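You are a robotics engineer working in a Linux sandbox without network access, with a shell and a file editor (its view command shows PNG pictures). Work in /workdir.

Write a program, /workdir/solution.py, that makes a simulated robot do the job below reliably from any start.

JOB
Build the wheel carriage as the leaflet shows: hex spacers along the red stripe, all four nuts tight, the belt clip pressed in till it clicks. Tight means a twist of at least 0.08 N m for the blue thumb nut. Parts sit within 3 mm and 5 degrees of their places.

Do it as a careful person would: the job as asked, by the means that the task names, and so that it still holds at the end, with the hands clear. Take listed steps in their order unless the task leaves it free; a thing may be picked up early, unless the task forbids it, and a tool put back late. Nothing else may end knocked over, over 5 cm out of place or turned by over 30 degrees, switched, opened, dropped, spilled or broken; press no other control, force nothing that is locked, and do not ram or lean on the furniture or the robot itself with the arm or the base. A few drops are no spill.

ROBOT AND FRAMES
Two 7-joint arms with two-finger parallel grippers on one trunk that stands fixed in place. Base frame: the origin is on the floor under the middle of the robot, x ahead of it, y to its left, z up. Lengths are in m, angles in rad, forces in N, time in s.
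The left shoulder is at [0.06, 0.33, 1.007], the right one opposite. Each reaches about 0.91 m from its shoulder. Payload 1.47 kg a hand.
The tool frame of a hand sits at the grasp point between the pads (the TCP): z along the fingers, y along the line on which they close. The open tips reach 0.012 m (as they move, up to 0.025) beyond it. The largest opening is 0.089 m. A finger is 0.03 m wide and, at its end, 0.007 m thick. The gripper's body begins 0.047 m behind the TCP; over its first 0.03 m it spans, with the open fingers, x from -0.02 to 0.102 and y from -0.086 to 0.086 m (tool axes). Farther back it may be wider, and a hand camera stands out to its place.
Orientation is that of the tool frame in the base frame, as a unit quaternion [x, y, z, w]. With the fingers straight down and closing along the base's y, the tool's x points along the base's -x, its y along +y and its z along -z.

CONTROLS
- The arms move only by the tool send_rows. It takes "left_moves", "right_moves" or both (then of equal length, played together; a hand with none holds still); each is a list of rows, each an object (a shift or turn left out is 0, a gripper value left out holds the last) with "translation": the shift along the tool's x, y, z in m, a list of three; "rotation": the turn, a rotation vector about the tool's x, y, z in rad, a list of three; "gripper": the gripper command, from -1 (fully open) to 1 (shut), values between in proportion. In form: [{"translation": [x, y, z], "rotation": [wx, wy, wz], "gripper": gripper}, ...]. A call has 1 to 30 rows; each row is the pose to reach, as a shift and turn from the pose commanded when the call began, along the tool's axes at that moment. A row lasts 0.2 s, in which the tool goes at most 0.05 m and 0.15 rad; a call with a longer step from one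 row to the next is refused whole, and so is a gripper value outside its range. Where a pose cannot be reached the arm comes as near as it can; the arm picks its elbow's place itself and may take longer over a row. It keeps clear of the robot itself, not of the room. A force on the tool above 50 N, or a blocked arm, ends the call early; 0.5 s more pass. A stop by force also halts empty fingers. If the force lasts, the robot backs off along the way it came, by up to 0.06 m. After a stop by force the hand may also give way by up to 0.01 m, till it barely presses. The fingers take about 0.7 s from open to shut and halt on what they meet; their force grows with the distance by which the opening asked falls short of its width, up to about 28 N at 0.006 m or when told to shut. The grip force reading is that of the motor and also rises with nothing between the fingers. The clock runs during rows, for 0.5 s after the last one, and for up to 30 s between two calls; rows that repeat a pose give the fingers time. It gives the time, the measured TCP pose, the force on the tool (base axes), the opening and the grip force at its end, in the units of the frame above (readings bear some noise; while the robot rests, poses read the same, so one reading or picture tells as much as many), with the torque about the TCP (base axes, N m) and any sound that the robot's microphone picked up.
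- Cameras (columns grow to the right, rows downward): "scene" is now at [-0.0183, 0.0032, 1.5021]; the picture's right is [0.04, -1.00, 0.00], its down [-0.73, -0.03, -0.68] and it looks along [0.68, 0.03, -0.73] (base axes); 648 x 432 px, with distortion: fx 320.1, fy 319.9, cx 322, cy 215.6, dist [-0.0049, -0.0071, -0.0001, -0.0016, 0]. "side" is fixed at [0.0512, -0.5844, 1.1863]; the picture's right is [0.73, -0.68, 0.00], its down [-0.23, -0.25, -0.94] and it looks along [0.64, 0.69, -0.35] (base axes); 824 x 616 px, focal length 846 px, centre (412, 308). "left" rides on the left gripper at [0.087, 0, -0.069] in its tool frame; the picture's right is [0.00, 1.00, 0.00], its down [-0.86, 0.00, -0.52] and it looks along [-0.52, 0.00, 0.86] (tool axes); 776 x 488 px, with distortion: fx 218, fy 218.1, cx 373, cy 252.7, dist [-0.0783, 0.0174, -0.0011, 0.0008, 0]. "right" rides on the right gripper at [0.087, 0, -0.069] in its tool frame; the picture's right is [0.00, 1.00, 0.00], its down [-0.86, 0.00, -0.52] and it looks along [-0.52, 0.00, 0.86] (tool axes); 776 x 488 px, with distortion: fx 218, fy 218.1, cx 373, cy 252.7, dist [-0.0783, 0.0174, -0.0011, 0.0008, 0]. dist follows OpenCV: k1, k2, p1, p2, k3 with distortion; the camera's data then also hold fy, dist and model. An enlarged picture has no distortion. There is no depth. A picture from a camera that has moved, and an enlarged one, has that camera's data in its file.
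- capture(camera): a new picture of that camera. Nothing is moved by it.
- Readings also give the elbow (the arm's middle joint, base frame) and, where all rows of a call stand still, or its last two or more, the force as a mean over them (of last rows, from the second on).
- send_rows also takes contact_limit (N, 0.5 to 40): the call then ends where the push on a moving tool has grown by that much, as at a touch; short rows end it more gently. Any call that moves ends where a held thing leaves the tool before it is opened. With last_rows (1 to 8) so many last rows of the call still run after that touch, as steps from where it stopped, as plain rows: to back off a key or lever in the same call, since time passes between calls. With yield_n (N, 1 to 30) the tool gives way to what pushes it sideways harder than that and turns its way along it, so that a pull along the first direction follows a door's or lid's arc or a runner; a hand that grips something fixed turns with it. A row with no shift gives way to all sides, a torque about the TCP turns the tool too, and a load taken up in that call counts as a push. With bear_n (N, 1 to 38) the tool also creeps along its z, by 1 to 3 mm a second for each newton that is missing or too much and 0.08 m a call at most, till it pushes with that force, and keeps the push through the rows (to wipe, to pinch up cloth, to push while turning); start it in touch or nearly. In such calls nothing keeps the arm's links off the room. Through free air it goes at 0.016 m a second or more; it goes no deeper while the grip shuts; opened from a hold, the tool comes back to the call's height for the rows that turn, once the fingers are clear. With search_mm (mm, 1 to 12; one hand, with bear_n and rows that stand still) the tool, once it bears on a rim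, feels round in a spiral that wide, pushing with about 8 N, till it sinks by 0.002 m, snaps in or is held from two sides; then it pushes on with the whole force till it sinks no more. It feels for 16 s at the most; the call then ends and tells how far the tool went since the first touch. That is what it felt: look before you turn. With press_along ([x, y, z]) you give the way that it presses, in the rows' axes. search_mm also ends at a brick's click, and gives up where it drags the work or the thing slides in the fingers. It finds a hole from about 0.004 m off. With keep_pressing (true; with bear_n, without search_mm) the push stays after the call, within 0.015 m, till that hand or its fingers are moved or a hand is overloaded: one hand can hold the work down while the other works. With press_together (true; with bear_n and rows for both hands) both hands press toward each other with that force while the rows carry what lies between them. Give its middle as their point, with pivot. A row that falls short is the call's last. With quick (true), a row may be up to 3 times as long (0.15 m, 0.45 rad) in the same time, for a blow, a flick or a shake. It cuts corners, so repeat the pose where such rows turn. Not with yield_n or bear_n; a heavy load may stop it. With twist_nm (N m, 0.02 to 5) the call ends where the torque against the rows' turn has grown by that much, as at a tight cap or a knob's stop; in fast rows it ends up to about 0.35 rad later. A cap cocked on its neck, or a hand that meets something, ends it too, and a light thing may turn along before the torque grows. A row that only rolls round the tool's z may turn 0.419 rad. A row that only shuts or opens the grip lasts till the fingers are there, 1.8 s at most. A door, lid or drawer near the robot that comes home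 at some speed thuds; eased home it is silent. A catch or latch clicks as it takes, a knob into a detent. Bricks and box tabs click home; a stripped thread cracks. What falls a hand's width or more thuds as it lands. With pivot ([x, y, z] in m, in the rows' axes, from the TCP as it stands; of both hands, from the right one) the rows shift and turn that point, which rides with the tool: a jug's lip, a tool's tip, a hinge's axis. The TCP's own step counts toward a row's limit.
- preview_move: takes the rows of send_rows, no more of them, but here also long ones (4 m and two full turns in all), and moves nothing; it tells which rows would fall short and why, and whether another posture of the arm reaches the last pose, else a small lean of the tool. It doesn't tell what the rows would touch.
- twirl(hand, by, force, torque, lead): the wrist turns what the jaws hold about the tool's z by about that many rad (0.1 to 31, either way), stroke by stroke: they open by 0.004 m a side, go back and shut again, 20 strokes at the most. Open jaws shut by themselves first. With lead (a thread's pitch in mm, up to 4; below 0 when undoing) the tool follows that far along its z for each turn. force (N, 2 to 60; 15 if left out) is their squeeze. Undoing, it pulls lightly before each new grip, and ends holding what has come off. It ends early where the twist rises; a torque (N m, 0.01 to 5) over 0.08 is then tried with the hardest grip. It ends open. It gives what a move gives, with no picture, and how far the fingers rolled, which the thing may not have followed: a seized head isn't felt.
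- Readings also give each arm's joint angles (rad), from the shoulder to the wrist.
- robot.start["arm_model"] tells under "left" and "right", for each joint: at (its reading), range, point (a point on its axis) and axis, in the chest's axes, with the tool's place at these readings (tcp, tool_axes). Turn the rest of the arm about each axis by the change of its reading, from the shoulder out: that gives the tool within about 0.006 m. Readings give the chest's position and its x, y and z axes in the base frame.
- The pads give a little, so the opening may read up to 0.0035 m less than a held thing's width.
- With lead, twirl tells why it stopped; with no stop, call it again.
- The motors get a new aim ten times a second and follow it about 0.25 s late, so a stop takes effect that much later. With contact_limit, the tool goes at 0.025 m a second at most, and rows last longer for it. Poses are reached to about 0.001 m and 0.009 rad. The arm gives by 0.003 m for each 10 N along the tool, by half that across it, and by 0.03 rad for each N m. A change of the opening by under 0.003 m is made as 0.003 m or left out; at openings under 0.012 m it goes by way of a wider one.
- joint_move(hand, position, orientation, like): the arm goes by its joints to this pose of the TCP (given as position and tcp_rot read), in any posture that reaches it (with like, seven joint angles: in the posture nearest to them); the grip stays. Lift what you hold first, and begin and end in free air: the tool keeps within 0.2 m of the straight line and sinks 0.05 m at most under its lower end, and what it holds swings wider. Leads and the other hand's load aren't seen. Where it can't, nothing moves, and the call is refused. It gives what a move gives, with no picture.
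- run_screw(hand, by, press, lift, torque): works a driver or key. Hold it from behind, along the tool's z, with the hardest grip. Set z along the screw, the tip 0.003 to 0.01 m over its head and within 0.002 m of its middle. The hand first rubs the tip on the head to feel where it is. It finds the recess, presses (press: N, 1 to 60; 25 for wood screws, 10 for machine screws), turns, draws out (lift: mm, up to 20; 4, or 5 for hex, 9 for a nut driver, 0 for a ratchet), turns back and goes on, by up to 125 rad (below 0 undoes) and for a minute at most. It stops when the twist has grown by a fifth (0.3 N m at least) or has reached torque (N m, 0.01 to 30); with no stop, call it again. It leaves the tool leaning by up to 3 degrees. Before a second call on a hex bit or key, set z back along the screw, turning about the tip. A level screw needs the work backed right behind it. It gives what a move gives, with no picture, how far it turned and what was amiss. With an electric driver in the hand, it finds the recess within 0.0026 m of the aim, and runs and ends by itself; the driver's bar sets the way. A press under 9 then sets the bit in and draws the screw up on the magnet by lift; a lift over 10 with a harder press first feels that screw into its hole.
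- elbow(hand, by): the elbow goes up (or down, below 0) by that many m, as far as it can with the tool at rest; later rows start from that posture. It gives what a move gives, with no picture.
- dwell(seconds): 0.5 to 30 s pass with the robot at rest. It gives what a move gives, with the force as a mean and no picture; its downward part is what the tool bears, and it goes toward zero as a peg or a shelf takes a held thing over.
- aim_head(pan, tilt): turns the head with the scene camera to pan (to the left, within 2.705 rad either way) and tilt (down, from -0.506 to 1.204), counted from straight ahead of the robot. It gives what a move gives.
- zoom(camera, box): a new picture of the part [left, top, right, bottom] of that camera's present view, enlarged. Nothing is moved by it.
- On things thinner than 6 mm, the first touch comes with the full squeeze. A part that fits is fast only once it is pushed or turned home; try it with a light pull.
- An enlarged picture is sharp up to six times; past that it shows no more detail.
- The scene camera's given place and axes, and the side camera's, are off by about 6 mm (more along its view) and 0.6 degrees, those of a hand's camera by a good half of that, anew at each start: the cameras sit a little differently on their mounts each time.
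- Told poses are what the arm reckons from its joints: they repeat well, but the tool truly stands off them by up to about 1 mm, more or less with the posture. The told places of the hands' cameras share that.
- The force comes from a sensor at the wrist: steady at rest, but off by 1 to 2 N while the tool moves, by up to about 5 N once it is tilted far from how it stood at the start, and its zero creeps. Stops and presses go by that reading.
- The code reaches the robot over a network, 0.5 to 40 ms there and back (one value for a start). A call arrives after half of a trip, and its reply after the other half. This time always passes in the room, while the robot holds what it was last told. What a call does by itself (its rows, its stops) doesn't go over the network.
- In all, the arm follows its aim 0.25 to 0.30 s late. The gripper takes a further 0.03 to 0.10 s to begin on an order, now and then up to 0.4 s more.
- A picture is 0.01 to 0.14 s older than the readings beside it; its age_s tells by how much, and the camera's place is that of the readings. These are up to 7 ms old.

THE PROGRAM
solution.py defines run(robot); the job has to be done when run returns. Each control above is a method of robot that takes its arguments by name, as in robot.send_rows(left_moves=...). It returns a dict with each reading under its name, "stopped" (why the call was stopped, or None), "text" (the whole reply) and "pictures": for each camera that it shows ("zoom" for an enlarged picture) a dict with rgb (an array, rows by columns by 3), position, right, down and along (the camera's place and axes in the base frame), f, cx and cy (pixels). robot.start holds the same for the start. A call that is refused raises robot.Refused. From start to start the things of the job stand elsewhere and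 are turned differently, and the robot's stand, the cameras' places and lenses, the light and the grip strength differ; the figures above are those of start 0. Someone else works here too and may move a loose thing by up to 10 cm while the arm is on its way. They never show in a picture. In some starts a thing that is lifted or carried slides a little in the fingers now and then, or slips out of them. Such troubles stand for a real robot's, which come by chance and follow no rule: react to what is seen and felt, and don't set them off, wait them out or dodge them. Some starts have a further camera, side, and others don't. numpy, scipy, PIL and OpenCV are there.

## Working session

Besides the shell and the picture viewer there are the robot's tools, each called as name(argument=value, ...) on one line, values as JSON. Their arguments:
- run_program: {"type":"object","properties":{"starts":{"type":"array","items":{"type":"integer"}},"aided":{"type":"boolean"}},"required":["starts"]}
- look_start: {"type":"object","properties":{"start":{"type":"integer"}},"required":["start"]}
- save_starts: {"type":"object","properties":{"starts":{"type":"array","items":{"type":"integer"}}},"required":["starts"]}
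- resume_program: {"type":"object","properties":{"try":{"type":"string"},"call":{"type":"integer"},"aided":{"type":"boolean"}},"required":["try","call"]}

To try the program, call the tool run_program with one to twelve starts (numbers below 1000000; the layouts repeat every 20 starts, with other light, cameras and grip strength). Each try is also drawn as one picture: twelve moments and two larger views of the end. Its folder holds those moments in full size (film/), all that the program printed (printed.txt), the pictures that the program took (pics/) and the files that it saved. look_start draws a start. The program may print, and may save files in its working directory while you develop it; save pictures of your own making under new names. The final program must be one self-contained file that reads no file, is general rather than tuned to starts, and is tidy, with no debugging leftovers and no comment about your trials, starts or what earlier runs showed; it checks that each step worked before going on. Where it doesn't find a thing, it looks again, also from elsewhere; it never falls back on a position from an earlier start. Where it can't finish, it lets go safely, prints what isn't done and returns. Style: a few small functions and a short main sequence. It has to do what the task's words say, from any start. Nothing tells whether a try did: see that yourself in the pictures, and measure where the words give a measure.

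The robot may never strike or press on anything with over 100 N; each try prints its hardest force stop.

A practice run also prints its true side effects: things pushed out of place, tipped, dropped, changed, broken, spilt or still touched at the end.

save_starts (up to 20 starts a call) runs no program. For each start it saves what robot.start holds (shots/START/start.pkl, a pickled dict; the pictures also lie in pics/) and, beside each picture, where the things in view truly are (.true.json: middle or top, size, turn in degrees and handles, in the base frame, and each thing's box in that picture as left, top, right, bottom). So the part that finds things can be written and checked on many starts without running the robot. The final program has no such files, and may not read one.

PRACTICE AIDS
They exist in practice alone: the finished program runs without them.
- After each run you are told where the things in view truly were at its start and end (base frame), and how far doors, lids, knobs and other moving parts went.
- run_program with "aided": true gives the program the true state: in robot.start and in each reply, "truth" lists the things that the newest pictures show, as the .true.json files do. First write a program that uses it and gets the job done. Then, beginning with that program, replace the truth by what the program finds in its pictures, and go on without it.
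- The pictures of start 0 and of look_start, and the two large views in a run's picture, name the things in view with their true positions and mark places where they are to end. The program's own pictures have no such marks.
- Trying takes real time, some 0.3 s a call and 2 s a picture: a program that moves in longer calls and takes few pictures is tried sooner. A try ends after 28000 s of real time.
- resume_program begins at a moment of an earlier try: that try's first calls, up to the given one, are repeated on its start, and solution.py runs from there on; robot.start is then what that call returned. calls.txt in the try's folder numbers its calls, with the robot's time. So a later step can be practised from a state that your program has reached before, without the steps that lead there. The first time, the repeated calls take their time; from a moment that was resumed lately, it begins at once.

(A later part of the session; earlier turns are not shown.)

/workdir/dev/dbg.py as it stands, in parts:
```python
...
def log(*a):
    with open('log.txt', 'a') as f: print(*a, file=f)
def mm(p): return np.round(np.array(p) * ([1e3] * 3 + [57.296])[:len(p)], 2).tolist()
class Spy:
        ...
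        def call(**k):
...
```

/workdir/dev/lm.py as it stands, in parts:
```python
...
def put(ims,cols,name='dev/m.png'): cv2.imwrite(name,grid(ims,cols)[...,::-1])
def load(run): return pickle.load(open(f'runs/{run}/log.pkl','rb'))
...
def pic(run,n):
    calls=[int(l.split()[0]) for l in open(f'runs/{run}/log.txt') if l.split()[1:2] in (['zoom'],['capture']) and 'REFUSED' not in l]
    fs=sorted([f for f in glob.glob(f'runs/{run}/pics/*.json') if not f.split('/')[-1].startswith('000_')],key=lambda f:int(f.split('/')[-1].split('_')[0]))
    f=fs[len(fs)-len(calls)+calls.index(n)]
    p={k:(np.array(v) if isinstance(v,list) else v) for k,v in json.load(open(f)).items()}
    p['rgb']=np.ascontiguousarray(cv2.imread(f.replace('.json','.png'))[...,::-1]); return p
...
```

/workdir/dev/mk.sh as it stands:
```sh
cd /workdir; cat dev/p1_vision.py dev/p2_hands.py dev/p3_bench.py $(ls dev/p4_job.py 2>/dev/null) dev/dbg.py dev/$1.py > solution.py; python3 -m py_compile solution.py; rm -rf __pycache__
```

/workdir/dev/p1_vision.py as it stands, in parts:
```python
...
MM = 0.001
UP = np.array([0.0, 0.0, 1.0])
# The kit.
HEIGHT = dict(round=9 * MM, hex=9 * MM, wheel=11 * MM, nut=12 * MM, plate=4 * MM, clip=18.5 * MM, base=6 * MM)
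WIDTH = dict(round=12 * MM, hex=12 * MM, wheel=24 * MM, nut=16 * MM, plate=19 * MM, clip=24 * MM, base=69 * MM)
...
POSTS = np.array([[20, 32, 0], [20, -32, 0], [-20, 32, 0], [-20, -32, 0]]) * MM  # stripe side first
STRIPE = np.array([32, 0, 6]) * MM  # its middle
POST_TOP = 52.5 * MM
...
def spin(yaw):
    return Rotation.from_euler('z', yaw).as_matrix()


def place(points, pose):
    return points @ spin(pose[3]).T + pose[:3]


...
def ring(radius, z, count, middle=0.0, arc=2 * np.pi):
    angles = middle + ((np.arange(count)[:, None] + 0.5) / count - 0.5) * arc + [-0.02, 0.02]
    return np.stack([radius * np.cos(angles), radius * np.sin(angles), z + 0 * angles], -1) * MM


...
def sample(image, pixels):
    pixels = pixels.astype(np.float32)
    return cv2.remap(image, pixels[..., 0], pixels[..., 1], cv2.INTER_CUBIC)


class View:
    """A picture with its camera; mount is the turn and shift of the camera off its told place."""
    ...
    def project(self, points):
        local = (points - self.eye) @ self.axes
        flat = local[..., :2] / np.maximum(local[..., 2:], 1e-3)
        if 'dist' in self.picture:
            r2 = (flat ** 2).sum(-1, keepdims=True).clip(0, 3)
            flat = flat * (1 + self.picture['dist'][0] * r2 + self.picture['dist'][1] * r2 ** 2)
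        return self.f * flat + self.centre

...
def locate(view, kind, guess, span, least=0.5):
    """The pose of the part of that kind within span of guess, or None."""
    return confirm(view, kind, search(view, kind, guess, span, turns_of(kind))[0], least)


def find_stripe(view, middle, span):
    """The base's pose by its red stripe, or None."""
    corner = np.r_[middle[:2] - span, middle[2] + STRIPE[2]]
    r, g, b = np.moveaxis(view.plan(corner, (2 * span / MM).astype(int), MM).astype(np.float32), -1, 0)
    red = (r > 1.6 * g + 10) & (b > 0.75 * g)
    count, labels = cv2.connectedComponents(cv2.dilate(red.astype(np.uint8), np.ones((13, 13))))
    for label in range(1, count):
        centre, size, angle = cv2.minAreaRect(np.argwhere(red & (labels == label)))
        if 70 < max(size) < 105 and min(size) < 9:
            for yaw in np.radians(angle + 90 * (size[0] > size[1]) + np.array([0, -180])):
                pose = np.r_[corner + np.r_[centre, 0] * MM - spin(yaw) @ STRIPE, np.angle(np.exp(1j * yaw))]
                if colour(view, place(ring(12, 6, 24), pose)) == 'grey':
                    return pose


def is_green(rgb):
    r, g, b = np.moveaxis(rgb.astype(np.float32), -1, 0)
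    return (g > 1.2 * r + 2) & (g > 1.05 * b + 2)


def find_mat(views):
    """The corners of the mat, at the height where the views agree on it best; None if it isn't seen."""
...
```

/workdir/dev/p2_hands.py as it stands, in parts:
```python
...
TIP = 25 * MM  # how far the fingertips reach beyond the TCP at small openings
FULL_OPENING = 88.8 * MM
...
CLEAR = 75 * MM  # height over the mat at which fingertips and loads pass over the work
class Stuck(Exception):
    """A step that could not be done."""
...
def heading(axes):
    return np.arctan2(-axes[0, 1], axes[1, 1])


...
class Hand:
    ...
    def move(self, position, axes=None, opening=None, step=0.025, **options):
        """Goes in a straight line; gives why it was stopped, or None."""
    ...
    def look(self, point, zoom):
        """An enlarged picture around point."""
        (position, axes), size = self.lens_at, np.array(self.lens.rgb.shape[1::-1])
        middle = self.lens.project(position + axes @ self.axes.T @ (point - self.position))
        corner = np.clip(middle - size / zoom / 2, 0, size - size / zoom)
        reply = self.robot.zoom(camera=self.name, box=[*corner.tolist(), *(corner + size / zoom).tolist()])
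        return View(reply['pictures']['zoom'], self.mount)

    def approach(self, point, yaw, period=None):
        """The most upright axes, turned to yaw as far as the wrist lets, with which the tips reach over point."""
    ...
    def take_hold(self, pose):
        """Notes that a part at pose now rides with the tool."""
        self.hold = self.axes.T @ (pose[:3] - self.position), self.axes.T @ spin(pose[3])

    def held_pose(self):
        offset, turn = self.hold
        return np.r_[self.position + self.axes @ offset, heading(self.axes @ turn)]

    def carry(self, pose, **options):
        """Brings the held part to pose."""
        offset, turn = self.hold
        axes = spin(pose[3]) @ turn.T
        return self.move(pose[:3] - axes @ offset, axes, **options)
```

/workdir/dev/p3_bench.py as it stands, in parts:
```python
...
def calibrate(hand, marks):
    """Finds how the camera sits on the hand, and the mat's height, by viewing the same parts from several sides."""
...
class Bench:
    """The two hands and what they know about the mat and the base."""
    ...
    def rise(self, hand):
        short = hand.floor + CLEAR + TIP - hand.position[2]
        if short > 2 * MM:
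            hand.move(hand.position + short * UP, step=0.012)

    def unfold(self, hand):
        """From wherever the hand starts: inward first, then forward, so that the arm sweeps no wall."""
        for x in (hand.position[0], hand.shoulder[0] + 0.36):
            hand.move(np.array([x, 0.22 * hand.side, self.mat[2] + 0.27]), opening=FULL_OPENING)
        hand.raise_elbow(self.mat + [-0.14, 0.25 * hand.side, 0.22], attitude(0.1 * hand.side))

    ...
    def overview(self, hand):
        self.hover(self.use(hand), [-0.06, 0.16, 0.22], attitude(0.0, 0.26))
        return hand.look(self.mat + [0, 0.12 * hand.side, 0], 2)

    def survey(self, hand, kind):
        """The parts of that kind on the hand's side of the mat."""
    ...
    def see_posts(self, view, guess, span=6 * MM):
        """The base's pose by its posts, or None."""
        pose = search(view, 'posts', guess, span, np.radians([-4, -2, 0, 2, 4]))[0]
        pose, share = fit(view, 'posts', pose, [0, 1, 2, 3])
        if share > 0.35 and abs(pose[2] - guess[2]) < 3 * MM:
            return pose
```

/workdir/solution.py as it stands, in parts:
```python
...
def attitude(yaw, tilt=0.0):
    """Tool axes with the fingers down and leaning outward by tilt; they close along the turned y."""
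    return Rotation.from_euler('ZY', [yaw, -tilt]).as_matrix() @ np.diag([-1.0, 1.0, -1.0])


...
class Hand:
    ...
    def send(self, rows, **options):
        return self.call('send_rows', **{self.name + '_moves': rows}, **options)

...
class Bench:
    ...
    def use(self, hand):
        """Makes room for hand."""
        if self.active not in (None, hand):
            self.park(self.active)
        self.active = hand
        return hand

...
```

View /workdir/dev/m.png

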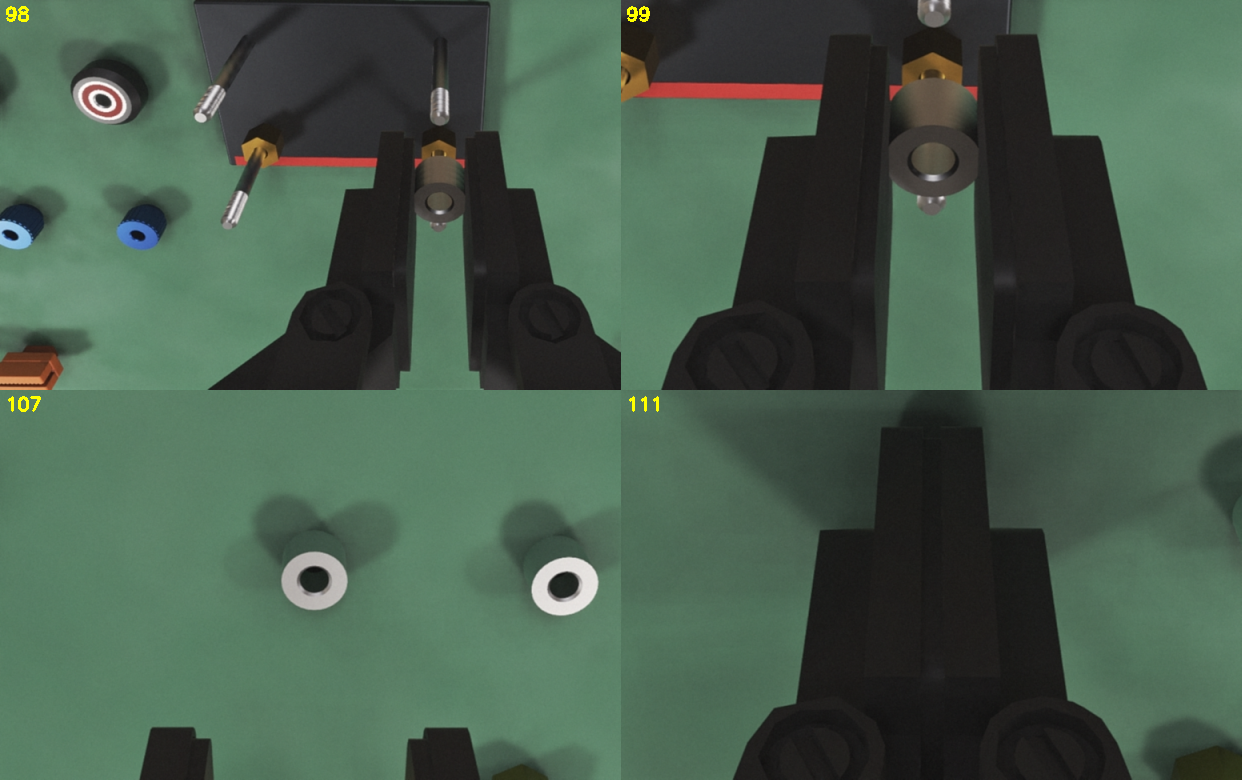

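```bash
cd /workdir; sed -i "s/base=6 \* MM)/base=8 * MM)/; s/STRIPE = np.array(\[32, 0, 6\])/STRIPE = np.array([32, 0, 8])/; s/ring(12, 6, 24)/ring(12, 8, 24)/" dev/p1_vision.py
cat > dev/p4_job.py <<'E'


# ---------------------------------------------------------------- taking parts

def crowding(view, kind, pose, yaw):
    """The share of the fingers' footprints beside a part that is not bare mat."""
    x, y = np.mgrid[-17:18:2, 3:21:2].reshape(2, -1) * MM
    y = np.r_[y + WIDTH[kind] / 2, -y - WIDTH[kind] / 2]
    pixels = view.project(place(np.c_[np.r_[x, x], y, 0 * y], np.r_[pose[:3], yaw]))
    body = np.vstack([ring(WIDTH[kind] / MM / 2 + 2, z, 16)[:, 0] for z in (0, HEIGHT[kind] / MM)])
    hull = cv2.convexHull(view.project(place(body, pose)).astype(np.float32))
    beside = [cv2.pointPolygonTest(hull, pixel.tolist(), False) < 0 for pixel in pixels]
    return np.mean(beside & ~is_green(sample(cv2.blur(view.rgb, (5, 5)), pixels[None])[0]))


def grip_axes(hand, kind, pose, view=None):
    """Tool axes for gripping a part; with a view, turned so that the fingers have room beside it."""
    period = dict(hex=np.pi / 3, clip=np.pi, plate=np.pi).get(kind)
    axes = hand.approach(pose[:3], pose[3], period)
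    if view is None or kind in ('clip', 'plate'):
        return axes
    turns = np.arange(0, np.pi, period or np.pi / 12)
    costs = [crowding(view, kind, pose, heading(axes) + hand.side * turn) + 0.02 * turn for turn in turns]
    return hand.approach(pose[:3], heading(axes) + hand.side * turns[np.argmin(costs)])


def grip_point(kind, pose, axes):
    """Where the TCP goes so that the pads' lower ends meet the part."""
    lean = -axes[2, 0]
    low = dict(plate=HEIGHT['plate'] + 0.7 * MM, clip=8 * MM).get(kind, 1.2 * MM)
    return pose[:3] + low * UP - min(40 * MM * lean, 8 * MM) * axes[:, 0] * [1, 1, 0] + 13 * MM * lean * UP - TIP * axes[:, 2]


def see(hand, kind, pose, span, least=0.5):
    return locate(hand.look(pose[:3] + HEIGHT[kind] * UP, 6), kind, pose, span, least)


def take(bench, hand, kind, pose):
    """Picks up the part at pose; False if it isn't there any more."""
    axes = grip_axes(hand, kind, pose)
    over = lambda: grip_point(kind, pose, axes) * [1, 1, 0] + (hand.floor + CLEAR + TIP) * UP
    hand.move(over(), axes, WIDTH[kind] + 10 * MM)
    pose = see(hand, kind, pose, 10 * MM)
    if pose is None:
        return False
    axes = grip_axes(hand, kind, pose, hand.look(pose[:3], 4))
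    hand.move(over(), axes)
    point = grip_point(kind, pose, axes)
    hand.move(point + 60 * MM * UP, axes)
    hand.move(point, axes, step=4 * MM, contact_limit=3)
    if np.linalg.norm(hand.position - point) > 2.5 * MM or see(hand, kind, pose, 3 * MM, 0.25) is None:
        return False
    hand.grip(0)
    pose = see(hand, kind, pose, 4 * MM, 0.25)
    if pose is None or abs(hand.width - WIDTH[kind]) > 2.5 * MM:
        hand.grip(WIDTH[kind] + 10 * MM)
        return False
    hand.take_hold(pose if kind in ('clip', 'plate') else np.r_[pose[:3], heading(axes)])
    return True


def fetch(bench, kind):
    """Finds a loose part of that kind and lifts it; gives the hand that holds it."""
    hands = bench.hands if kind in ('round', 'hex', 'plate') else bench.hands[::-1]
    for _ in range(3):
        for hand in hands:
            poses = [pose for pose in bench.survey(hand, kind) if not bench.on_base(pose)]
            poses = [pose for pose in poses if see(hand, kind, pose, 4 * MM) is not None]
            if poses:
                taken = take(bench, hand, kind, min(poses, key=lambda pose: np.linalg.norm(pose[:2] - bench.base[:2])))
                bench.rise(hand)
                if taken:
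                    return hand
                break
    raise Stuck(f'no {kind} could be picked up')


# ---------------------------------------------------------------- fitting parts

def fetch_base(bench):
    """Sets the base down on the near side of the mat, where both hands reach it upright."""
    hand = bench.left
    guess = find_stripe(bench.overview(hand), np.r_[bench.mat[:2], hand.floor], np.array([0.16, 0.3]))
    grip = place(np.array([-20, 0, 30]) * MM, guess)
    axes = hand.approach(grip, guess[3])
    hand.move(grip + (CLEAR - 20 * MM) * UP - TIP * axes[:, 2], axes)
    base = bench.see_posts(hand.look(guess[:3] + POST_TOP * UP, 4), guess, 10 * MM)
    axes = hand.approach(grip, base[3])
    grip = place(np.array([-20, 0, 30]) * MM, base) - TIP * axes[:, 2]
    hand.move(grip + 30 * MM * UP, axes)
    hand.move(grip, axes, step=5 * MM, contact_limit=3)
    hand.grip(0)
    hand.take_hold(base)
    goal = np.r_[bench.mat[:2] + spin(base[3])[:2, :2] @ [-0.085, 0], base[2:]]
    hand.carry(base + [0, 0, 4 * MM, 0])
    hand.carry(goal + [0, 0, 4 * MM, 0], step=12 * MM)
    hand.carry(goal - [0, 0, MM, 0], step=MM, contact_limit=3)
    bench.base = hand.held_pose()
    hand.grip(FULL_OPENING)
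    bench.rise(hand)


def line_up(bench, hand, kind, spot):
    """Holds the part over its spot on the base, measuring both afresh."""
    hand.carry(bench.on(spot, CLEAR))
    bench.base = bench.see_posts(hand.look(bench.base[:3] + POST_TOP * UP, 3.5), bench.base)
    held = hand.held_pose()
    pose = see(hand, kind, held, 3 * MM, 0.25)
    log('  held drift', mm(pose - held))
    hand.take_hold(pose if kind in ('clip', 'plate') else np.r_[pose[:3], held[3]])


def slide_on(bench, kind, spot, seat):
    hand = fetch(bench, kind)
    line_up(bench, hand, kind, spot)
    hand.carry(bench.on(spot, POST_TOP + 3 * MM))
    log('  aim error', mm(hand.held_pose() - bench.on(spot, POST_TOP + 3 * MM)))
    stopped = hand.carry(bench.on(spot, seat), step=3 * MM, contact_limit=4)
    log('  RESULT', kind, mm(spot), stopped, mm(hand.held_pose() - bench.on(spot, seat)))
    if hand.held_pose()[2] - bench.base[2] > seat + 4 * MM:
        raise Stuck('x')
    hand.grip(WIDTH[kind] + 8 * MM)
    bench.rise(hand)
    log('  SEATED', see(hand, kind, bench.on(spot, seat), 2 * MM, 0.25))
E
cat >> dev/p3_bench.py <<'E'

    def on(self, spot, height):
        """The pose at that spot of the base, that high over the mat."""
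        return np.r_[place(spot + height * UP, self.base), self.base[3]]

    def on_base(self, pose):
        return (abs(spin(-self.base[3]) @ (pose[:3] - self.base[:3]))[:2] < [0.04, 0.054]).all()
E
cat > dev/e2.py <<'E'
_fit = fit
def fit(view, kind, pose, free):
    p, q = _fit(view, kind, pose, free)
    if view.f > 600 and VERB[0]: log('    fit', kind, mm(p), 'share %.2f' % q)
    return p, q
VERB = [False]
def state(b): log('STATE', repr([b.mat.tolist(), b.base.tolist(), [(h.mount.tolist(), float(h.floor), h.hold and [x.tolist() for x in h.hold]) for h in b.hands]]))
def run(robot):
    robot = Spy(robot)
    try:
        b = Bench(robot)
        mat = find_mat([View(robot.start['pictures'][k]) for k in ('scene', 'left', 'right')])
        b.mat = mat.mean(0)
        for h in b.hands: h.floor = b.mat[2]
        for h in b.hands: b.unfold(h)
        for h, kinds in ((b.right, ('wheel', 'nut')), (b.left, ('round', 'hex'))):
            marks = [(k, p) for k in kinds for p in b.survey(h, k)]
            ok = calibrate(h, marks)
            log('CAL', h.name, len(marks), ok, repr(h.mount), h.floor)
        VERB[0] = True
        fetch_base(b)
        for kind, posts, seat in (('hex', (0, 1), 8), ('round', (2, 3), 8), ('wheel', (0, 1, 2, 3), 17), ('hex', (0, 1), 28), ('round', (2, 3), 28)):
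            for post in posts:
                log('==', kind, post); state(b)
                slide_on(b, kind, POSTS[post], seat * MM)
        log('== plate'); state(b)
        slide_on(b, 'plate', np.zeros(3), 37 * MM)
        state(b)
    except Exception:
        log(_tb.format_exc()); print(_tb.format_exc()[-600:])
E
sh dev/mk.sh e2
```

```text
(no output)
```

run_program(starts=[1,2])

```text
start 1: the program ran to its end; ended at 397 s after 355 calls; force stops 0; side effects: none; picture: runs/011_start1/film.png
truly, at the start (base frame, m): carriage base plate middle [0.729, -0.015, 0.774], turned -91.0 degrees; round spacer middle [0.617, 0.082, 0.752], turned -91.0 degrees; round spacer middle [0.619, 0.174, 0.752], turned -91.0 degrees; black guide wheel middle [0.617, -0.103, 0.753], turned -91.0 degrees; round spacer middle [0.618, 0.128, 0.752], turned -91.0 degrees; round spacer middle [0.62, 0.22, 0.752], turned -91.0 degrees; black guide wheel middle [0.616, -0.158, 0.753], turned -91.0 degrees; brass hex spacer middle [0.672, 0.081, 0.752], turned -91.0 degrees; brass hex spacer middle [0.674, 0.173, 0.752], turned -91.0 degrees; black guide wheel middle [0.615, -0.213, 0.753], turned -91.0 degrees; brass hex spacer middle [0.673, 0.127, 0.752], turned -91.0 degrees; brass hex spacer middle [0.675, 0.219, 0.752], turned -91.0 degrees; black guide wheel middle [0.613, -0.268, 0.753], turned -91.0 degrees; carriage top plate middle [0.788, 0.158, 0.762], turned -91.0 degrees; blue thumb nut middle [0.682, -0.109, 0.754], turned -91.0 degrees; blue thumb nut middle [0.681, -0.161, 0.754], turned -91.0 degrees
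truly, at the end (base frame, m): carriage base plate middle [0.614, -0.017, 0.774], turned -91.0 degrees; round spacer middle [0.595, 0.015, 0.76], turned -94.0 degrees; round spacer middle [0.595, 0.015, 0.78], turned -94.0 degrees; black guide wheel middle [0.635, 0.014, 0.77], turned -94.0 degrees; round spacer middle [0.594, -0.048, 0.76], turned -93.0 degrees; round spacer middle [0.593, -0.049, 0.78], turned -92.0 degrees; black guide wheel middle [0.633, -0.049, 0.77], turned -93.0 degrees; brass hex spacer middle [0.635, 0.014, 0.76], turned -92.0 degrees; brass hex spacer middle [0.635, 0.014, 0.78], turned -91.0 degrees; black guide wheel middle [0.595, 0.015, 0.77], turned -94.0 degrees; brass hex spacer middle [0.633, -0.049, 0.76], turned -90.0 degrees; brass hex spacer middle [0.634, -0.05, 0.78], turned -91.0 degrees; black guide wheel middle [0.594, -0.048, 0.77], turned -3.0 degrees; carriage top plate middle [0.788, 0.158, 0.762], turned -91.0 degrees; blue thumb nut middle [0.682, -0.109, 0.754], turned -91.0 degrees; blue thumb nut middle [0.681, -0.161, 0.754], turned -91.0 degrees
Traceback (most recent call last):
  File "solution.py", line 634, in run
    slide_on(b, 'plate', np.zeros(3), 37 * MM)
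    ~~~~~~~~^^^^^^^^^^^^^^^^^^^^^^^^^^^^^^^^^^
  File "solution.py", line 566, in slide_on
    hand = fetch(bench, kind)
  File "solution.py", line 527, in fetch
    raise Stuck(f'no {kind} could be picked up')
<run_path>.Stuck: no plate could be picked up

start 2: the program ran to its end; ended at 262 s after 238 calls; force stops 0; side effects: carriage wheel3 is still touched; picture: runs/011_start2/film.png
truly, at the start (base frame, m): carriage base plate middle [0.741, -0.002, 0.774], turned -91.0 degrees; round spacer middle [0.627, 0.094, 0.752], turned -91.0 degrees; round spacer middle [0.628, 0.186, 0.752], turned -91.0 degrees; black guide wheel middle [0.63, -0.091, 0.753], turned -91.0 degrees; round spacer middle [0.627, 0.14, 0.752], turned -91.0 degrees; round spacer middle [0.628, 0.232, 0.752], turned -91.0 degrees; black guide wheel middle [0.63, -0.146, 0.753], turned -91.0 degrees; brass hex spacer middle [0.682, 0.094, 0.752], turned -91.0 degrees; brass hex spacer middle [0.683, 0.186, 0.752], turned -91.0 degrees; black guide wheel middle [0.629, -0.201, 0.753], turned -91.0 degrees; brass hex spacer middle [0.682, 0.14, 0.752], turned -91.0 degrees; brass hex spacer middle [0.683, 0.232, 0.752], turned -91.0 degrees; black guide wheel middle [0.629, -0.256, 0.753], turned -91.0 degrees; carriage top plate middle [0.798, 0.173, 0.762], turned -91.0 degrees; blue thumb nut middle [0.695, -0.096, 0.754], turned -91.0 degrees; blue thumb nut middle [0.695, -0.148, 0.754], turned -91.0 degrees
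truly, at the end (base frame, m): carriage base plate middle [0.627, -0.005, 0.774], turned -91.0 degrees; round spacer middle [0.608, 0.027, 0.76], turned -92.0 degrees; round spacer middle [0.628, 0.186, 0.752], turned -91.0 degrees; black guide wheel middle [0.648, 0.027, 0.77], turned -92.0 degrees; round spacer middle [0.607, -0.036, 0.76], turned -92.0 degrees; round spacer middle [0.628, 0.232, 0.752], turned -91.0 degrees; black guide wheel middle [0.647, -0.037, 0.77], turned -92.0 degrees; brass hex spacer middle [0.648, 0.027, 0.76], turned -91.0 degrees; brass hex spacer middle [0.683, 0.186, 0.752], turned -91.0 degrees; black guide wheel middle [0.608, 0.027, 0.77], turned -91.0 degrees; brass hex spacer middle [0.647, -0.037, 0.76], turned -90.0 degrees; brass hex spacer middle [0.683, 0.232, 0.752], turned -91.0 degrees; black guide wheel middle [0.609, -0.037, 0.806], turned -17.0 degrees; carriage top plate middle [0.798, 0.173, 0.762], turned -91.0 degrees; blue thumb nut middle [0.695, -0.096, 0.754], turned -91.0 degrees; blue thumb nut middle [0.695, -0.148, 0.754], turned -91.0 degrees
Traceback (most recent call last):
  File "solution.py", line 632, in run
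    slide_on(b, kind, POSTS[post], seat * MM)
    ~~~~~~~~^^^^^^^^^^^^^^^^^^^^^^^^^^^^^^^^^
  File "solution.py", line 573, in slide_on
    raise Stuck('x')
<run_path>.Stuck: x
```

```bash
cd /workdir; for s in 1 2; do grep "CAL\|RESULT\|drift\|aim e\|leant\|blocked\|posts\|SEATED" runs/011_start$s/log.txt | tr '\n' ' ' | sed 's/SEATED \[[^]]*\]/ok\n/g; s/  */ /g' | cut -c1-400; done
```

```text
CAL right 8 True array([-0.0014, -0.0061, 0.0048, 0.0056, 0.0035, -0.0015]) 0.7480017061776193 CAL left 9 True array([-0.0007, -0.0033, 0.0009, 0.0001, 0.0014, -0.0078]) 0.7471167031876154 fit posts [728.71, -15.46, 747.84, -1.64] share 0.81 fit posts [616.05, -16.08, 747.73, -2.01] share 0.78 held drift [-0.38, -0.19, 0.0, 0.13] aim error [0.41, 0.36, -0.51, 0.08] RESULT hex [20.0, 32.0, 0.0] Non
 fit posts [616.02, -16.06, 748.11, -1.86] share 0.69 held drift [0.26, 0.41, 0.0, -0.62] aim error [-0.05, 0.74, -0.49, -0.19] RESULT hex [20.0, -32.0, 0.0] None [-0.35, 0.14, 0.21, -0.19] ok
 fit posts [615.32, -16.41, 747.7, -2.59] share 0.70 held drift [-0.39, 0.35, 0.0, 0.0] aim error [0.55, 0.97, -0.09, 0.07] RESULT round [-20.0, 32.0, 0.0] None [-0.35, -0.53, -0.29, 0.07] ok
 fit posts [615.03, -16.9, 747.97, -1.67] share 0.74 held drift [0.23, 0.53, 0.0, 0.0] aim error [0.34, 0.21, -0.06, -0.16] RESULT round [-20.0, -32.0, 0.0] None [0.5, 0.2, 0.55, -0.05] ok
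 fit posts [615.47, -17.48, 748.25, -2.28] share 0.69 held drift [0.61, -0.08, 0.0, 0.0] aim error [-0.52, -0.57, 0.35, 0.22] RESULT wheel [20.0, 32.0, 0.0] None [0.24, 0.78, 0.45, -0.24] ok
 fit posts [615.64, -16.89, 748.48, -1.57] share 0.57 held drift [-0.52, 0.41, 0.0, 0.0] aim error [-0.34, -0.64, -0.18, -0.38] RESULT wheel [20.0, -32.0, 0.0] None [0.56, -0.05, -0.38, 0.08] ok
 fit posts [615.67, -17.4, 748.67, -1.34] share 0.63 held drift [0.52, -0.03, 0.0, 0.0] aim error [0.03, -0.71, -0.26, -0.03] RESULT wheel [-20.0, 32.0, 0.0] None [0.33, -0.11, 0.04, -0.03] ok
 fit posts [615.43, -17.37, 748.89, -0.68] share 0.72 held drift [0.39, -0.91, 0.0, 0.0] aim error [-0.03, -0.31, 0.01, -0.05] RESULT wheel [-20.0, -32.0, 0.0] None [-0.03, 0.49, -0.39, -0.05] ok
 fit posts [614.37, -16.88, 747.92, -1.27] share 0.72 held drift [0.24, -0.03, 0.0, 0.52] aim error [-0.4, -0.2, -0.0, 0.38] RESULT hex [20.0, 32.0, 0.0] None [0.4, -0.19, 0.8, -0.08] ok
 fit posts [614.32, -16.89, 747.78, -1.09] share 0.66 held drift [-0.38, -0.25, 0.0, -0.27] aim error [-0.41, 0.61, -0.26, -0.01] RESULT hex [20.0, -32.0, 0.0] None [0.79, 0.01, 0.04, -0.01] ok
 fit posts [614.12, -17.15, 747.85, -1.18] share 0.68 held drift [0.01, -0.42, 0.0, 0.0] aim error [0.05, -0.03, 0.67, -0.19] RESULT round [-20.0, 32.0, 0.0] None [0.05, -0.03, -0.43, -0.19] ok
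 fit posts [614.24, -17.07, 747.97, -0.64] share 0.75 held drift [-0.15, -0.06, 0.0, 0.0] aim error [0.61, -0.67, -0.65, -0.16] RESULT round [-20.0, -32.0, 0.0] None [0.01, 0.23, 0.05, 0.3] ok
 
CAL right 8 True array([-0.0067, -0.0057, -0.0004, 0.0001, 0.0048, -0.0107]) 0.7490037085584643 CAL left 8 True array([-0.005 , -0.0026, -0.002 , -0. , 0.0002, -0.0008]) 0.7479942819417338 fit posts [741.61, -0.8, 748.22, -0.67] share 0.71 fit posts [629.23, -4.64, 748.15, -0.77] share 0.71 held drift [-0.58, -0.0, 0.0, 0.1] aim error [-0.39, 0.01, 0.04, 0.13] RESULT hex [20.0, 32.0, 0.0] None [-0
 fit posts [629.25, -4.58, 748.7, -0.79] share 0.68 held drift [0.39, 0.33, 0.0, 0.04] aim error [0.25, 0.07, -0.91, -0.05] RESULT hex [20.0, -32.0, 0.0] None [-0.55, 0.57, 0.79, -0.05] ok
 fit posts [628.61, -4.9, 748.31, -1.72] share 0.62 held drift [0.18, -0.04, 0.0, 0.0] aim error [0.39, 0.32, -0.32, -0.12] RESULT round [-20.0, 32.0, 0.0] None [-0.88, 0.32, 0.48, -0.12] ok
 fit posts [627.87, -4.28, 748.36, -0.87] share 0.70 held drift [-0.83, 0.4, 0.0, 0.0] aim error [0.05, 0.4, -0.86, -0.05] RESULT round [-20.0, -32.0, 0.0] None [0.15, 0.4, 0.04, -0.16] ok
 fit posts [626.84, -3.93, 748.6, -1.27] share 0.71 held drift [0.3, 0.36, 0.0, 0.0] aim error [0.06, -0.62, 0.3, 0.36] RESULT wheel [20.0, 32.0, 0.0] None [-0.43, 0.28, 0.6, -0.1] ok
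 fit posts [626.92, -4.32, 748.78, -1.0] share 0.69 held drift [0.14, -0.28, 0.0, 0.0] aim error [0.04, -0.18, 0.43, -0.03] RESULT wheel [20.0, -32.0, 0.0] None [0.54, 0.72, 0.23, -0.03] ok
 fit posts [626.93, -4.1, 748.79, -0.59] share 0.64 held drift [0.09, -0.23, 0.0, 0.0] aim error [0.11, -0.59, -0.79, -0.44] RESULT wheel [-20.0, 32.0, 0.0] None [0.5, 0.2, 0.91, 0.13] ok
 fit posts [626.87, -3.95, 749.02, -0.98] share 0.68 held drift [-1.89, 0.73, 0.0, 0.0] aim error [0.37, -0.47, -0.52, 0.29] RESULT wheel [-20.0, -32.0, 0.0] stopped in row 4 (right hand): the force on the tool changed by as much as was asked; the commanded pose now lies on the row's line, as far along as the tool got [0.47, -0.87, 35.38, 0.29] 
```

```bash
cd /workdir; python3 - <<'E'
import sys; sys.path.insert(0,'dev')
from lm import *
np.set_printoptions(precision=2,suppress=True,linewidth=200)
for s in (0,5):
  L=load(f'005_start{s}')
  for h in ('left','right'):
    d=np.array([l['R'].T@(l['pic']['position']-l['p']) for l in L if l['hand']==h])*1000
    a=np.array([l['R'].T@l['pic']['along'] for l in L if l['hand']==h])*1000
    print(h,d.mean(0),d.std(0),a.std(0))
E
sed -n '/== plate/,$p' runs/011_start1/log.txt | sed 's/ el .* t / t /' | cut -c1-170 | head -32; tail -32 runs/011_start2/log.txt | sed 's/ el .* t / t /' | cut -c1-170 | head -24
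```

```text
left [ 87.14  -0.14 -69.48] [0.19 0.24 0.16] [0.47 0.62 0.3 ]
right [ 85.95  -0.   -69.41] [0.2  0.35 0.2 ] [0.59 0.51 0.35]
left [ 86.35   0.05 -69.42] [0.21 0.2  0.17] [0.58 0.78 0.36]
right [ 87.21   0.09 -69.44] [0.24 0.35 0.13] [0.89 0.7  0.53]
== plate
STATE [[0.7008362457156181, -0.01906877458095546, 0.7450000000000002], [0.6142389965311411, -0.01706879862146741, 0.7479658966016567, -0.011177134839582806], [([-0.000720
331 send_rows left 11  p [640.6, 140.8, 965.6] e [-0.3, -14.8, 0.3] F [-0.2, -0.3, -0.7] T [0.03, -0.08, 0.04] w 88.8 0.0 t 365.8  
332 zoom left 
333 zoom left 
    fit plate [789.5, 157.92, 756.12, -1.61] share 0.99
334 zoom left 
    fit plate [805.08, 142.99, 756.12, 88.64] share 0.10
335 send_rows left 9  p [792.0, 158.3, 848.0] e [-1.5, -9.3, 0.1] F [-0.2, -0.3, -0.3] T [0.04, -0.07, 0.03] w 28.7 0.2 t 370.0  
336 zoom left 
    fit plate [787.5, 158.79, 756.12, -0.25] share 0.24
337 send_rows left 9  p [640.1, 141.2, 964.0] e [0.0, -15.1, 0.0] F [-0.4, -0.3, -0.7] T [0.03, -0.1, 0.05] w 88.4 0.0 t 373.7  
338 zoom left 
339 zoom left 
    fit plate [789.3, 158.01, 756.12, -1.62] share 1.00
340 zoom left 
    fit plate [770.32, 158.48, 756.12, -1.52] share 0.38
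341 zoom left 
    fit plate [804.68, 143.33, 756.12, 88.57] share 0.09
342 send_rows left 9  p [791.9, 156.5, 848.4] e [-1.7, -9.1, -0.2] F [-0.3, -0.3, -1.0] T [0.01, -0.09, 0.02] w 29.7 0.1 t 379.0  
343 zoom left 
    fit plate [788.56, 158.57, 756.12, -1.61] share 0.84
344 zoom left 
345 send_rows left 2  p [790.4, 158.8, 845.1] e [-1.7, -9.1, -0.2] F [-0.2, -0.4, -0.7] T [0.05, -0.06, 0.03] w 29.7 0.1 t 382.1  
346 send_rows left 2  p [790.4, 158.7, 848.0] e [-1.9, -9.1, 0.3] F [-0.1, -0.3, -0.7] T [0.03, -0.06, 0.03] w 29.7 0.0 t 383.1  
347 send_rows left 17 {'contact_limit': 3} p [791.3, 158.2, 788.1] e [-1.4, -9.3, 0.2] F [-0.1, -0.5, -0.8] T [0.06, -0.05, 0.03] w 29.7 0.0 t 387.2 stopped in row 17 (le
348 zoom left 
    fit plate [788.2, 157.94, 756.12, -1.64] share 0.10
349 send_rows left 6  p [791.3, 157.6, 847.0] e [-1.5, -9.3, 0.2] F [-0.2, -0.5, -0.6] T [0.07, -0.06, 0.03] w 29.7 0.1 t 390.6  
350 send_rows left 9  p [640.4, 140.9, 965.2] e [-0.3, -14.7, 0.1] F [-0.4, -0.8, -0.7] T [0.09, -0.11, 0.06] w 88.8 0.1 t 393.0  
351 zoom left 
352 zoom left 
    fit wheel [627.94, -254.78, 749.0, 0.0] share 1.00
224 send_rows right 7  p [628.5, -254.7, 849.3] e [0.2, -0.1, -0.3] F [-0.3, -0.2, -0.1] T [0.05, -0.06, 0.02] w 34.0 0.0 t 245.3  
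225 zoom right 
    fit wheel [628.62, -254.95, 749.0, 0.0] share 1.00
226 zoom right 
227 send_rows right 12  p [628.7, -254.6, 848.8] e [-75.2, 0.2, 0.0] F [-0.3, -0.4, -0.2] T [0.08, -0.06, 0.03] w 34.0 0.1 t 248.4  
228 send_rows right 2  p [628.2, -255.4, 835.4] e [-75.0, 0.2, -0.1] F [-0.4, -0.6, 0.0] T [0.1, -0.07, 0.02] w 34.0 0.1 t 249.3  
229 send_rows right 17 {'contact_limit': 3} p [628.9, -255.1, 775.3] e [-74.9, -0.1, 0.1] F [-0.2, -0.4, -0.1] T [0.08, -0.05, 0.03] w 34.0 0.0 t 253.3  
230 zoom right 
    fit wheel [628.76, -255.11, 749.0, 0.0] share 1.00
231 send_rows right 1  p [628.9, -255.1, 775.4] e [-74.9, -0.1, 0.1] F [-0.2, -0.5, 0.1] T [0.1, -0.05, 0.03] w 22.9 27.5 t 254.3  
232 zoom right 
    fit wheel [629.13, -255.06, 749.0, 0.0] share 1.00
233 send_rows right 8  p [628.7, -255.1, 849.4] e [-74.9, -0.1, 0.1] F [-0.3, -0.3, 0.0] T [0.06, -0.07, 0.02] w 22.9 27.8 t 256.5  
234 send_rows right 12  p [606.8, -35.9, 849.8] e [-0.6, -0.2, 0.0] F [0.0, -0.3, 0.1] T [0.06, -0.03, 0.02] w 22.9 27.8 t 259.5  
235 zoom right 
    fit posts [626.87, -3.95, 749.02, -0.98] share 0.68
236 zoom right 
    fit wheel [605.0, -34.97, 823.4, -0.69] share 0.70
  held drift [-1.89, 0.73, 0.0, 0.0]
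237 send_rows right 2  p [608.5, -37.0, 830.4] e [-0.6, -0.2, 0.0] F [-0.3, -0.3, -0.2] T [0.06, -0.06, 0.02] w 22.9 28.0 t 260.6  
  aim error [0.37, -0.47, -0.52, 0.29]
238 send_rows right 14 {'contact_limit': 4} p [608.6, -37.4, 827.8] e [-0.6, -0.2, 0.0] F [-0.5, -0.5, 0.1] T [0.06, -0.09, 0.02] w 22.9 28.2 t 261.9 stopped in row 4 (ri
  RESULT wheel [-20.0, -32.0, 0.0] stopped in row 4 (right hand): the force on the tool changed by as much as was asked; the commanded pose now lies on the row's line, as
```

```bash
cd /workdir; python3 - <<'E'
import sys; sys.path.insert(0,'dev')
from lm import *
put([cv2.resize(x,None,fx=.7,fy=.7,interpolation=cv2.INTER_AREA) for x in [pic('011_start1',n)['rgb'] for n in (336,348)]+[pic('011_start2',n)['rgb'] for n in (226,232,236,235)]],2)
E
```

```text
(no output)
```

View /workdir/dev/m.png

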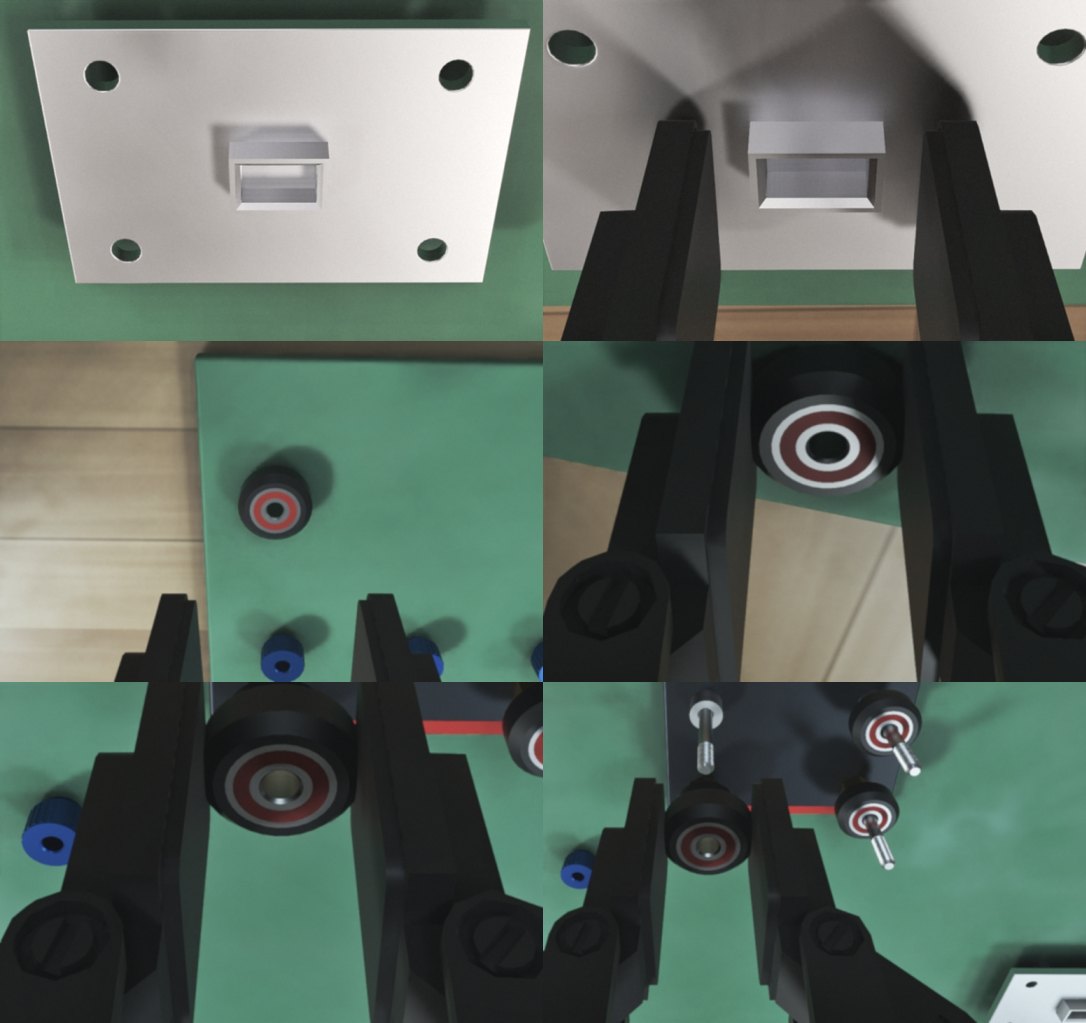

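```bash
cd /workdir; cat >> dev/dbg.py <<'E'
_fit = fit
VERB = [False]
def fit(view, kind, pose, free):
    p, q = _fit(view, kind, pose, free)
    if view.f > 500 and VERB[0]: log('    fit', kind, mm(p), 'share %.2f' % q)
    return p, q
def state(b): log('STATE', repr([b.mat.tolist(), b.base.tolist(), [(h.mount.tolist(), float(h.floor), h.hold and [x.tolist() for x in h.hold]) for h in b.hands]]))
def restore(robot, S):
    robot = Spy(robot)
    pics = {}
    for n in ('left', 'right'):
        pics[n] = robot.capture(camera=n)['pictures'][n]
    robot.start = dict(robot.start); robot.start.update(robot.dwell(seconds=0.5)); robot.start['pictures'] = pics
    b = Bench(robot); b.mat, b.base = np.array(S[0]), np.array(S[1])
    for h, (m, f, hold) in zip(b.hands, S[2]): h.mount, h.floor, h.hold = np.array(m), f, hold and tuple(map(np.array, hold))
    b.active = min(b.hands, key=lambda h: abs(h.position[1]))
    VERB[0] = True
    return robot, b
E
cat > dev/res.sh <<'E'
# usage: res.sh exp run call  -> builds solution.py with S = last STATE logged at or before call
cd /workdir; sh dev/mk.sh $1; python3 - <<P >> solution.py
S=None
for l in open('runs/$2/log.txt'):
    w=l.split()
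    if w and w[0].isdigit() and int(w[0])>$3: break
    if l.startswith('STATE'): S=l[6:]
print('\nS =',S)
P
E
cat > dev/e4.py <<'E'
def run(robot):
    robot, b = restore(robot, S)
    VERB[0] = False
    h = b.use(b.right)
    nut = b.survey(h, 'nut')[0]
    h.move(nut[:3] + 0.08 * UP, attitude(0))
    def note(tag):
        v = h.look(nut[:3] + 0.012 * UP, 6)
        p = locate(v, 'nut', nut, 5 * MM)
        log('NOTE', tag, 'read', mm(h.position - nut[:3]), 'cam', mm(v.picture['position'] - nut[:3] + [0.087, 0, -0.069]), 'nut', mm(p[:2] - nut[:2]))
    note('start')
    for i in range(8):
        d = 0.02 if i % 2 == 0 else -0.02
        h.send([dict(translation=[0, 0, d * k]) for k in (0.5, 1, 1)]); note('z %g' % d)
        if i < 4: h.call('dwell', seconds=1.0); note('dwell')
    for d in (0.3, 0.3, 0.3, -0.3, -0.3, -0.3, 0.8, -0.8, 0, 0):
        h.send([dict(translation=[0, d * MM, 0])] * 2); note('y %g' % d)
    for i in range(6):
        d = 0.01 if i % 2 == 0 else -0.01
        h.send([dict(translation=[0, 0, d * k / 5]) for k in (1, 2, 3, 4, 5, 5, 5, 5)]); note('slow z %g' % d)
E
sed -i '/^_fit = fit/,/^def state/d' dev/e2.py; head -3 dev/e2.py; sh dev/res.sh e4 011_start1 330; tail -1 solution.py | cut -c1-100
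```

```text
def run(robot):
    robot = Spy(robot)
    try:
```

resume_program(try="011_start1", call=330)

```text
start 1: the program ran to its end; ended at 411 s after 64 calls; force stops 0; side effects: none; picture: runs/012_start1/film.png
truly, at the start (base frame, m): carriage base plate middle [0.729, -0.015, 0.774], turned -91.0 degrees; round spacer middle [0.617, 0.082, 0.752], turned -91.0 degrees; round spacer middle [0.619, 0.174, 0.752], turned -91.0 degrees; black guide wheel middle [0.617, -0.103, 0.753], turned -91.0 degrees; round spacer middle [0.618, 0.128, 0.752], turned -91.0 degrees; round spacer middle [0.62, 0.22, 0.752], turned -91.0 degrees; black guide wheel middle [0.616, -0.158, 0.753], turned -91.0 degrees; brass hex spacer middle [0.672, 0.081, 0.752], turned -91.0 degrees; brass hex spacer middle [0.674, 0.173, 0.752], turned -91.0 degrees; black guide wheel middle [0.615, -0.213, 0.753], turned -91.0 degrees; brass hex spacer middle [0.673, 0.127, 0.752], turned -91.0 degrees; brass hex spacer middle [0.675, 0.219, 0.752], turned -91.0 degrees; black guide wheel middle [0.613, -0.268, 0.753], turned -91.0 degrees; carriage top plate middle [0.788, 0.158, 0.762], turned -91.0 degrees; blue thumb nut middle [0.682, -0.109, 0.754], turned -91.0 degrees; blue thumb nut middle [0.681, -0.161, 0.754], turned -91.0 degrees
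truly, at the end (base frame, m): carriage base plate middle [0.614, -0.017, 0.774], turned -91.0 degrees; round spacer middle [0.595, 0.015, 0.76], turned -94.0 degrees; round spacer middle [0.595, 0.015, 0.78], turned -94.0 degrees; black guide wheel middle [0.635, 0.014, 0.77], turned -94.0 degrees; round spacer middle [0.594, -0.048, 0.76], turned -93.0 degrees; round spacer middle [0.593, -0.049, 0.78], turned -92.0 degrees; black guide wheel middle [0.633, -0.049, 0.77], turned -93.0 degrees; brass hex spacer middle [0.635, 0.014, 0.76], turned -92.0 degrees; brass hex spacer middle [0.635, 0.014, 0.78], turned -91.0 degrees; black guide wheel middle [0.595, 0.015, 0.77], turned -94.0 degrees; brass hex spacer middle [0.633, -0.049, 0.76], turned -90.0 degrees; brass hex spacer middle [0.634, -0.05, 0.78], turned -91.0 degrees; black guide wheel middle [0.594, -0.048, 0.77], turned -3.0 degrees; carriage top plate middle [0.788, 0.158, 0.762], turned -91.0 degrees; blue thumb nut middle [0.682, -0.109, 0.754], turned -91.0 degrees; blue thumb nut middle [0.681, -0.161, 0.754], turned -91.0 degrees
```

```bash
cd /workdir; grep NOTE runs/012*/log.txt
```

```text
NOTE start read [0.06, -0.16, 80.0] cam [0.46, -1.36, 80.2] nut [0.74, 0.26]
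NOTE z 0.02 read [-0.14, 0.64, 59.9] cam [0.16, -0.46, 60.2] nut [0.47, 0.37]
NOTE dwell read [-0.04, 0.74, 60.0] cam [0.26, -0.56, 60.2] nut [0.45, 0.3]
NOTE z -0.02 read [-0.04, 0.84, 80.4] cam [0.46, -0.66, 80.7] nut [0.77, 0.19]
NOTE dwell read [-0.14, 0.84, 79.9] cam [0.36, -0.66, 80.3] nut [0.77, 0.25]
NOTE z 0.02 read [-0.34, 0.44, 59.7] cam [0.16, -0.86, 60.0] nut [0.77, 0.29]
NOTE dwell read [-0.24, 0.54, 60.0] cam [0.26, -0.76, 60.2] nut [0.81, 0.3]
NOTE z -0.02 read [-0.14, 0.64, 80.2] cam [0.36, -0.66, 80.4] nut [0.59, 0.42]
NOTE dwell read [-0.24, 0.54, 79.9] cam [0.26, -0.76, 80.2] nut [0.5, 0.39]
NOTE z 0.02 read [-0.24, 0.44, 59.7] cam [0.16, -0.96, 60.0] nut [0.62, 0.24]
NOTE z -0.02 read [-0.24, 0.64, 80.5] cam [0.36, -0.46, 80.6] nut [0.7, 0.45]
NOTE z 0.02 read [-0.44, 0.74, 59.6] cam [0.26, -0.46, 59.8] nut [0.99, 0.37]
NOTE z -0.02 read [0.06, 0.34, 80.2] cam [0.36, -0.86, 80.7] nut [0.8, 0.47]
NOTE y 0.3 read [-0.04, 0.34, 79.9] cam [0.36, -0.86, 80.5] nut [0.85, 0.43]
NOTE y 0.3 read [-0.04, 0.34, 80.0] cam [0.36, -0.86, 80.5] nut [0.79, 0.43]
NOTE y 0.3 read [-0.04, 1.34, 80.1] cam [0.46, 0.14, 80.3] nut [0.74, 0.41]
NOTE y -0.3 read [-0.14, 1.34, 80.1] cam [0.46, 0.14, 80.4] nut [0.82, 0.44]
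NOTE y -0.3 read [-0.24, 0.44, 80.2] cam [0.36, -0.76, 80.5] nut [0.89, 0.47]
NOTE y -0.3 read [-0.24, 0.44, 80.2] cam [0.36, -0.76, 80.5] nut [0.87, 0.46]
NOTE y 0.8 read [0.06, 1.24, 80.1] cam [0.26, 0.14, 80.3] nut [0.45, 0.34]
NOTE y -0.8 read [-0.04, 0.34, 80.0] cam [0.16, -0.76, 80.6] nut [0.7, 0.5]
NOTE y 0 read [0.06, 0.34, 80.0] cam [0.26, -0.76, 80.5] nut [0.73, 0.49]
NOTE y 0 read [0.06, 0.34, 80.0] cam [0.26, -0.76, 80.5] nut [0.73, 0.49]
NOTE slow z 0.01 read [0.06, 0.24, 70.1] cam [0.26, -0.76, 70.4] nut [0.6, 0.37]
NOTE slow z -0.01 read [0.36, 0.34, 80.1] cam [0.56, -0.96, 80.2] nut [0.6, 0.34]
NOTE slow z 0.01 read [-0.04, 0.34, 70.2] cam [0.36, -0.86, 70.5] nut [0.64, 0.48]
NOTE slow z -0.01 read [-0.14, 0.14, 80.2] cam [0.36, -1.26, 80.4] nut [0.81, 0.23]
NOTE slow z 0.01 read [-0.24, -0.06, 69.8] cam [0.46, -1.06, 70.3] nut [0.82, 0.37]
NOTE slow z -0.01 read [-0.34, -0.06, 79.8] cam [0.16, -1.16, 80.0] nut [0.71, 0.43]
```

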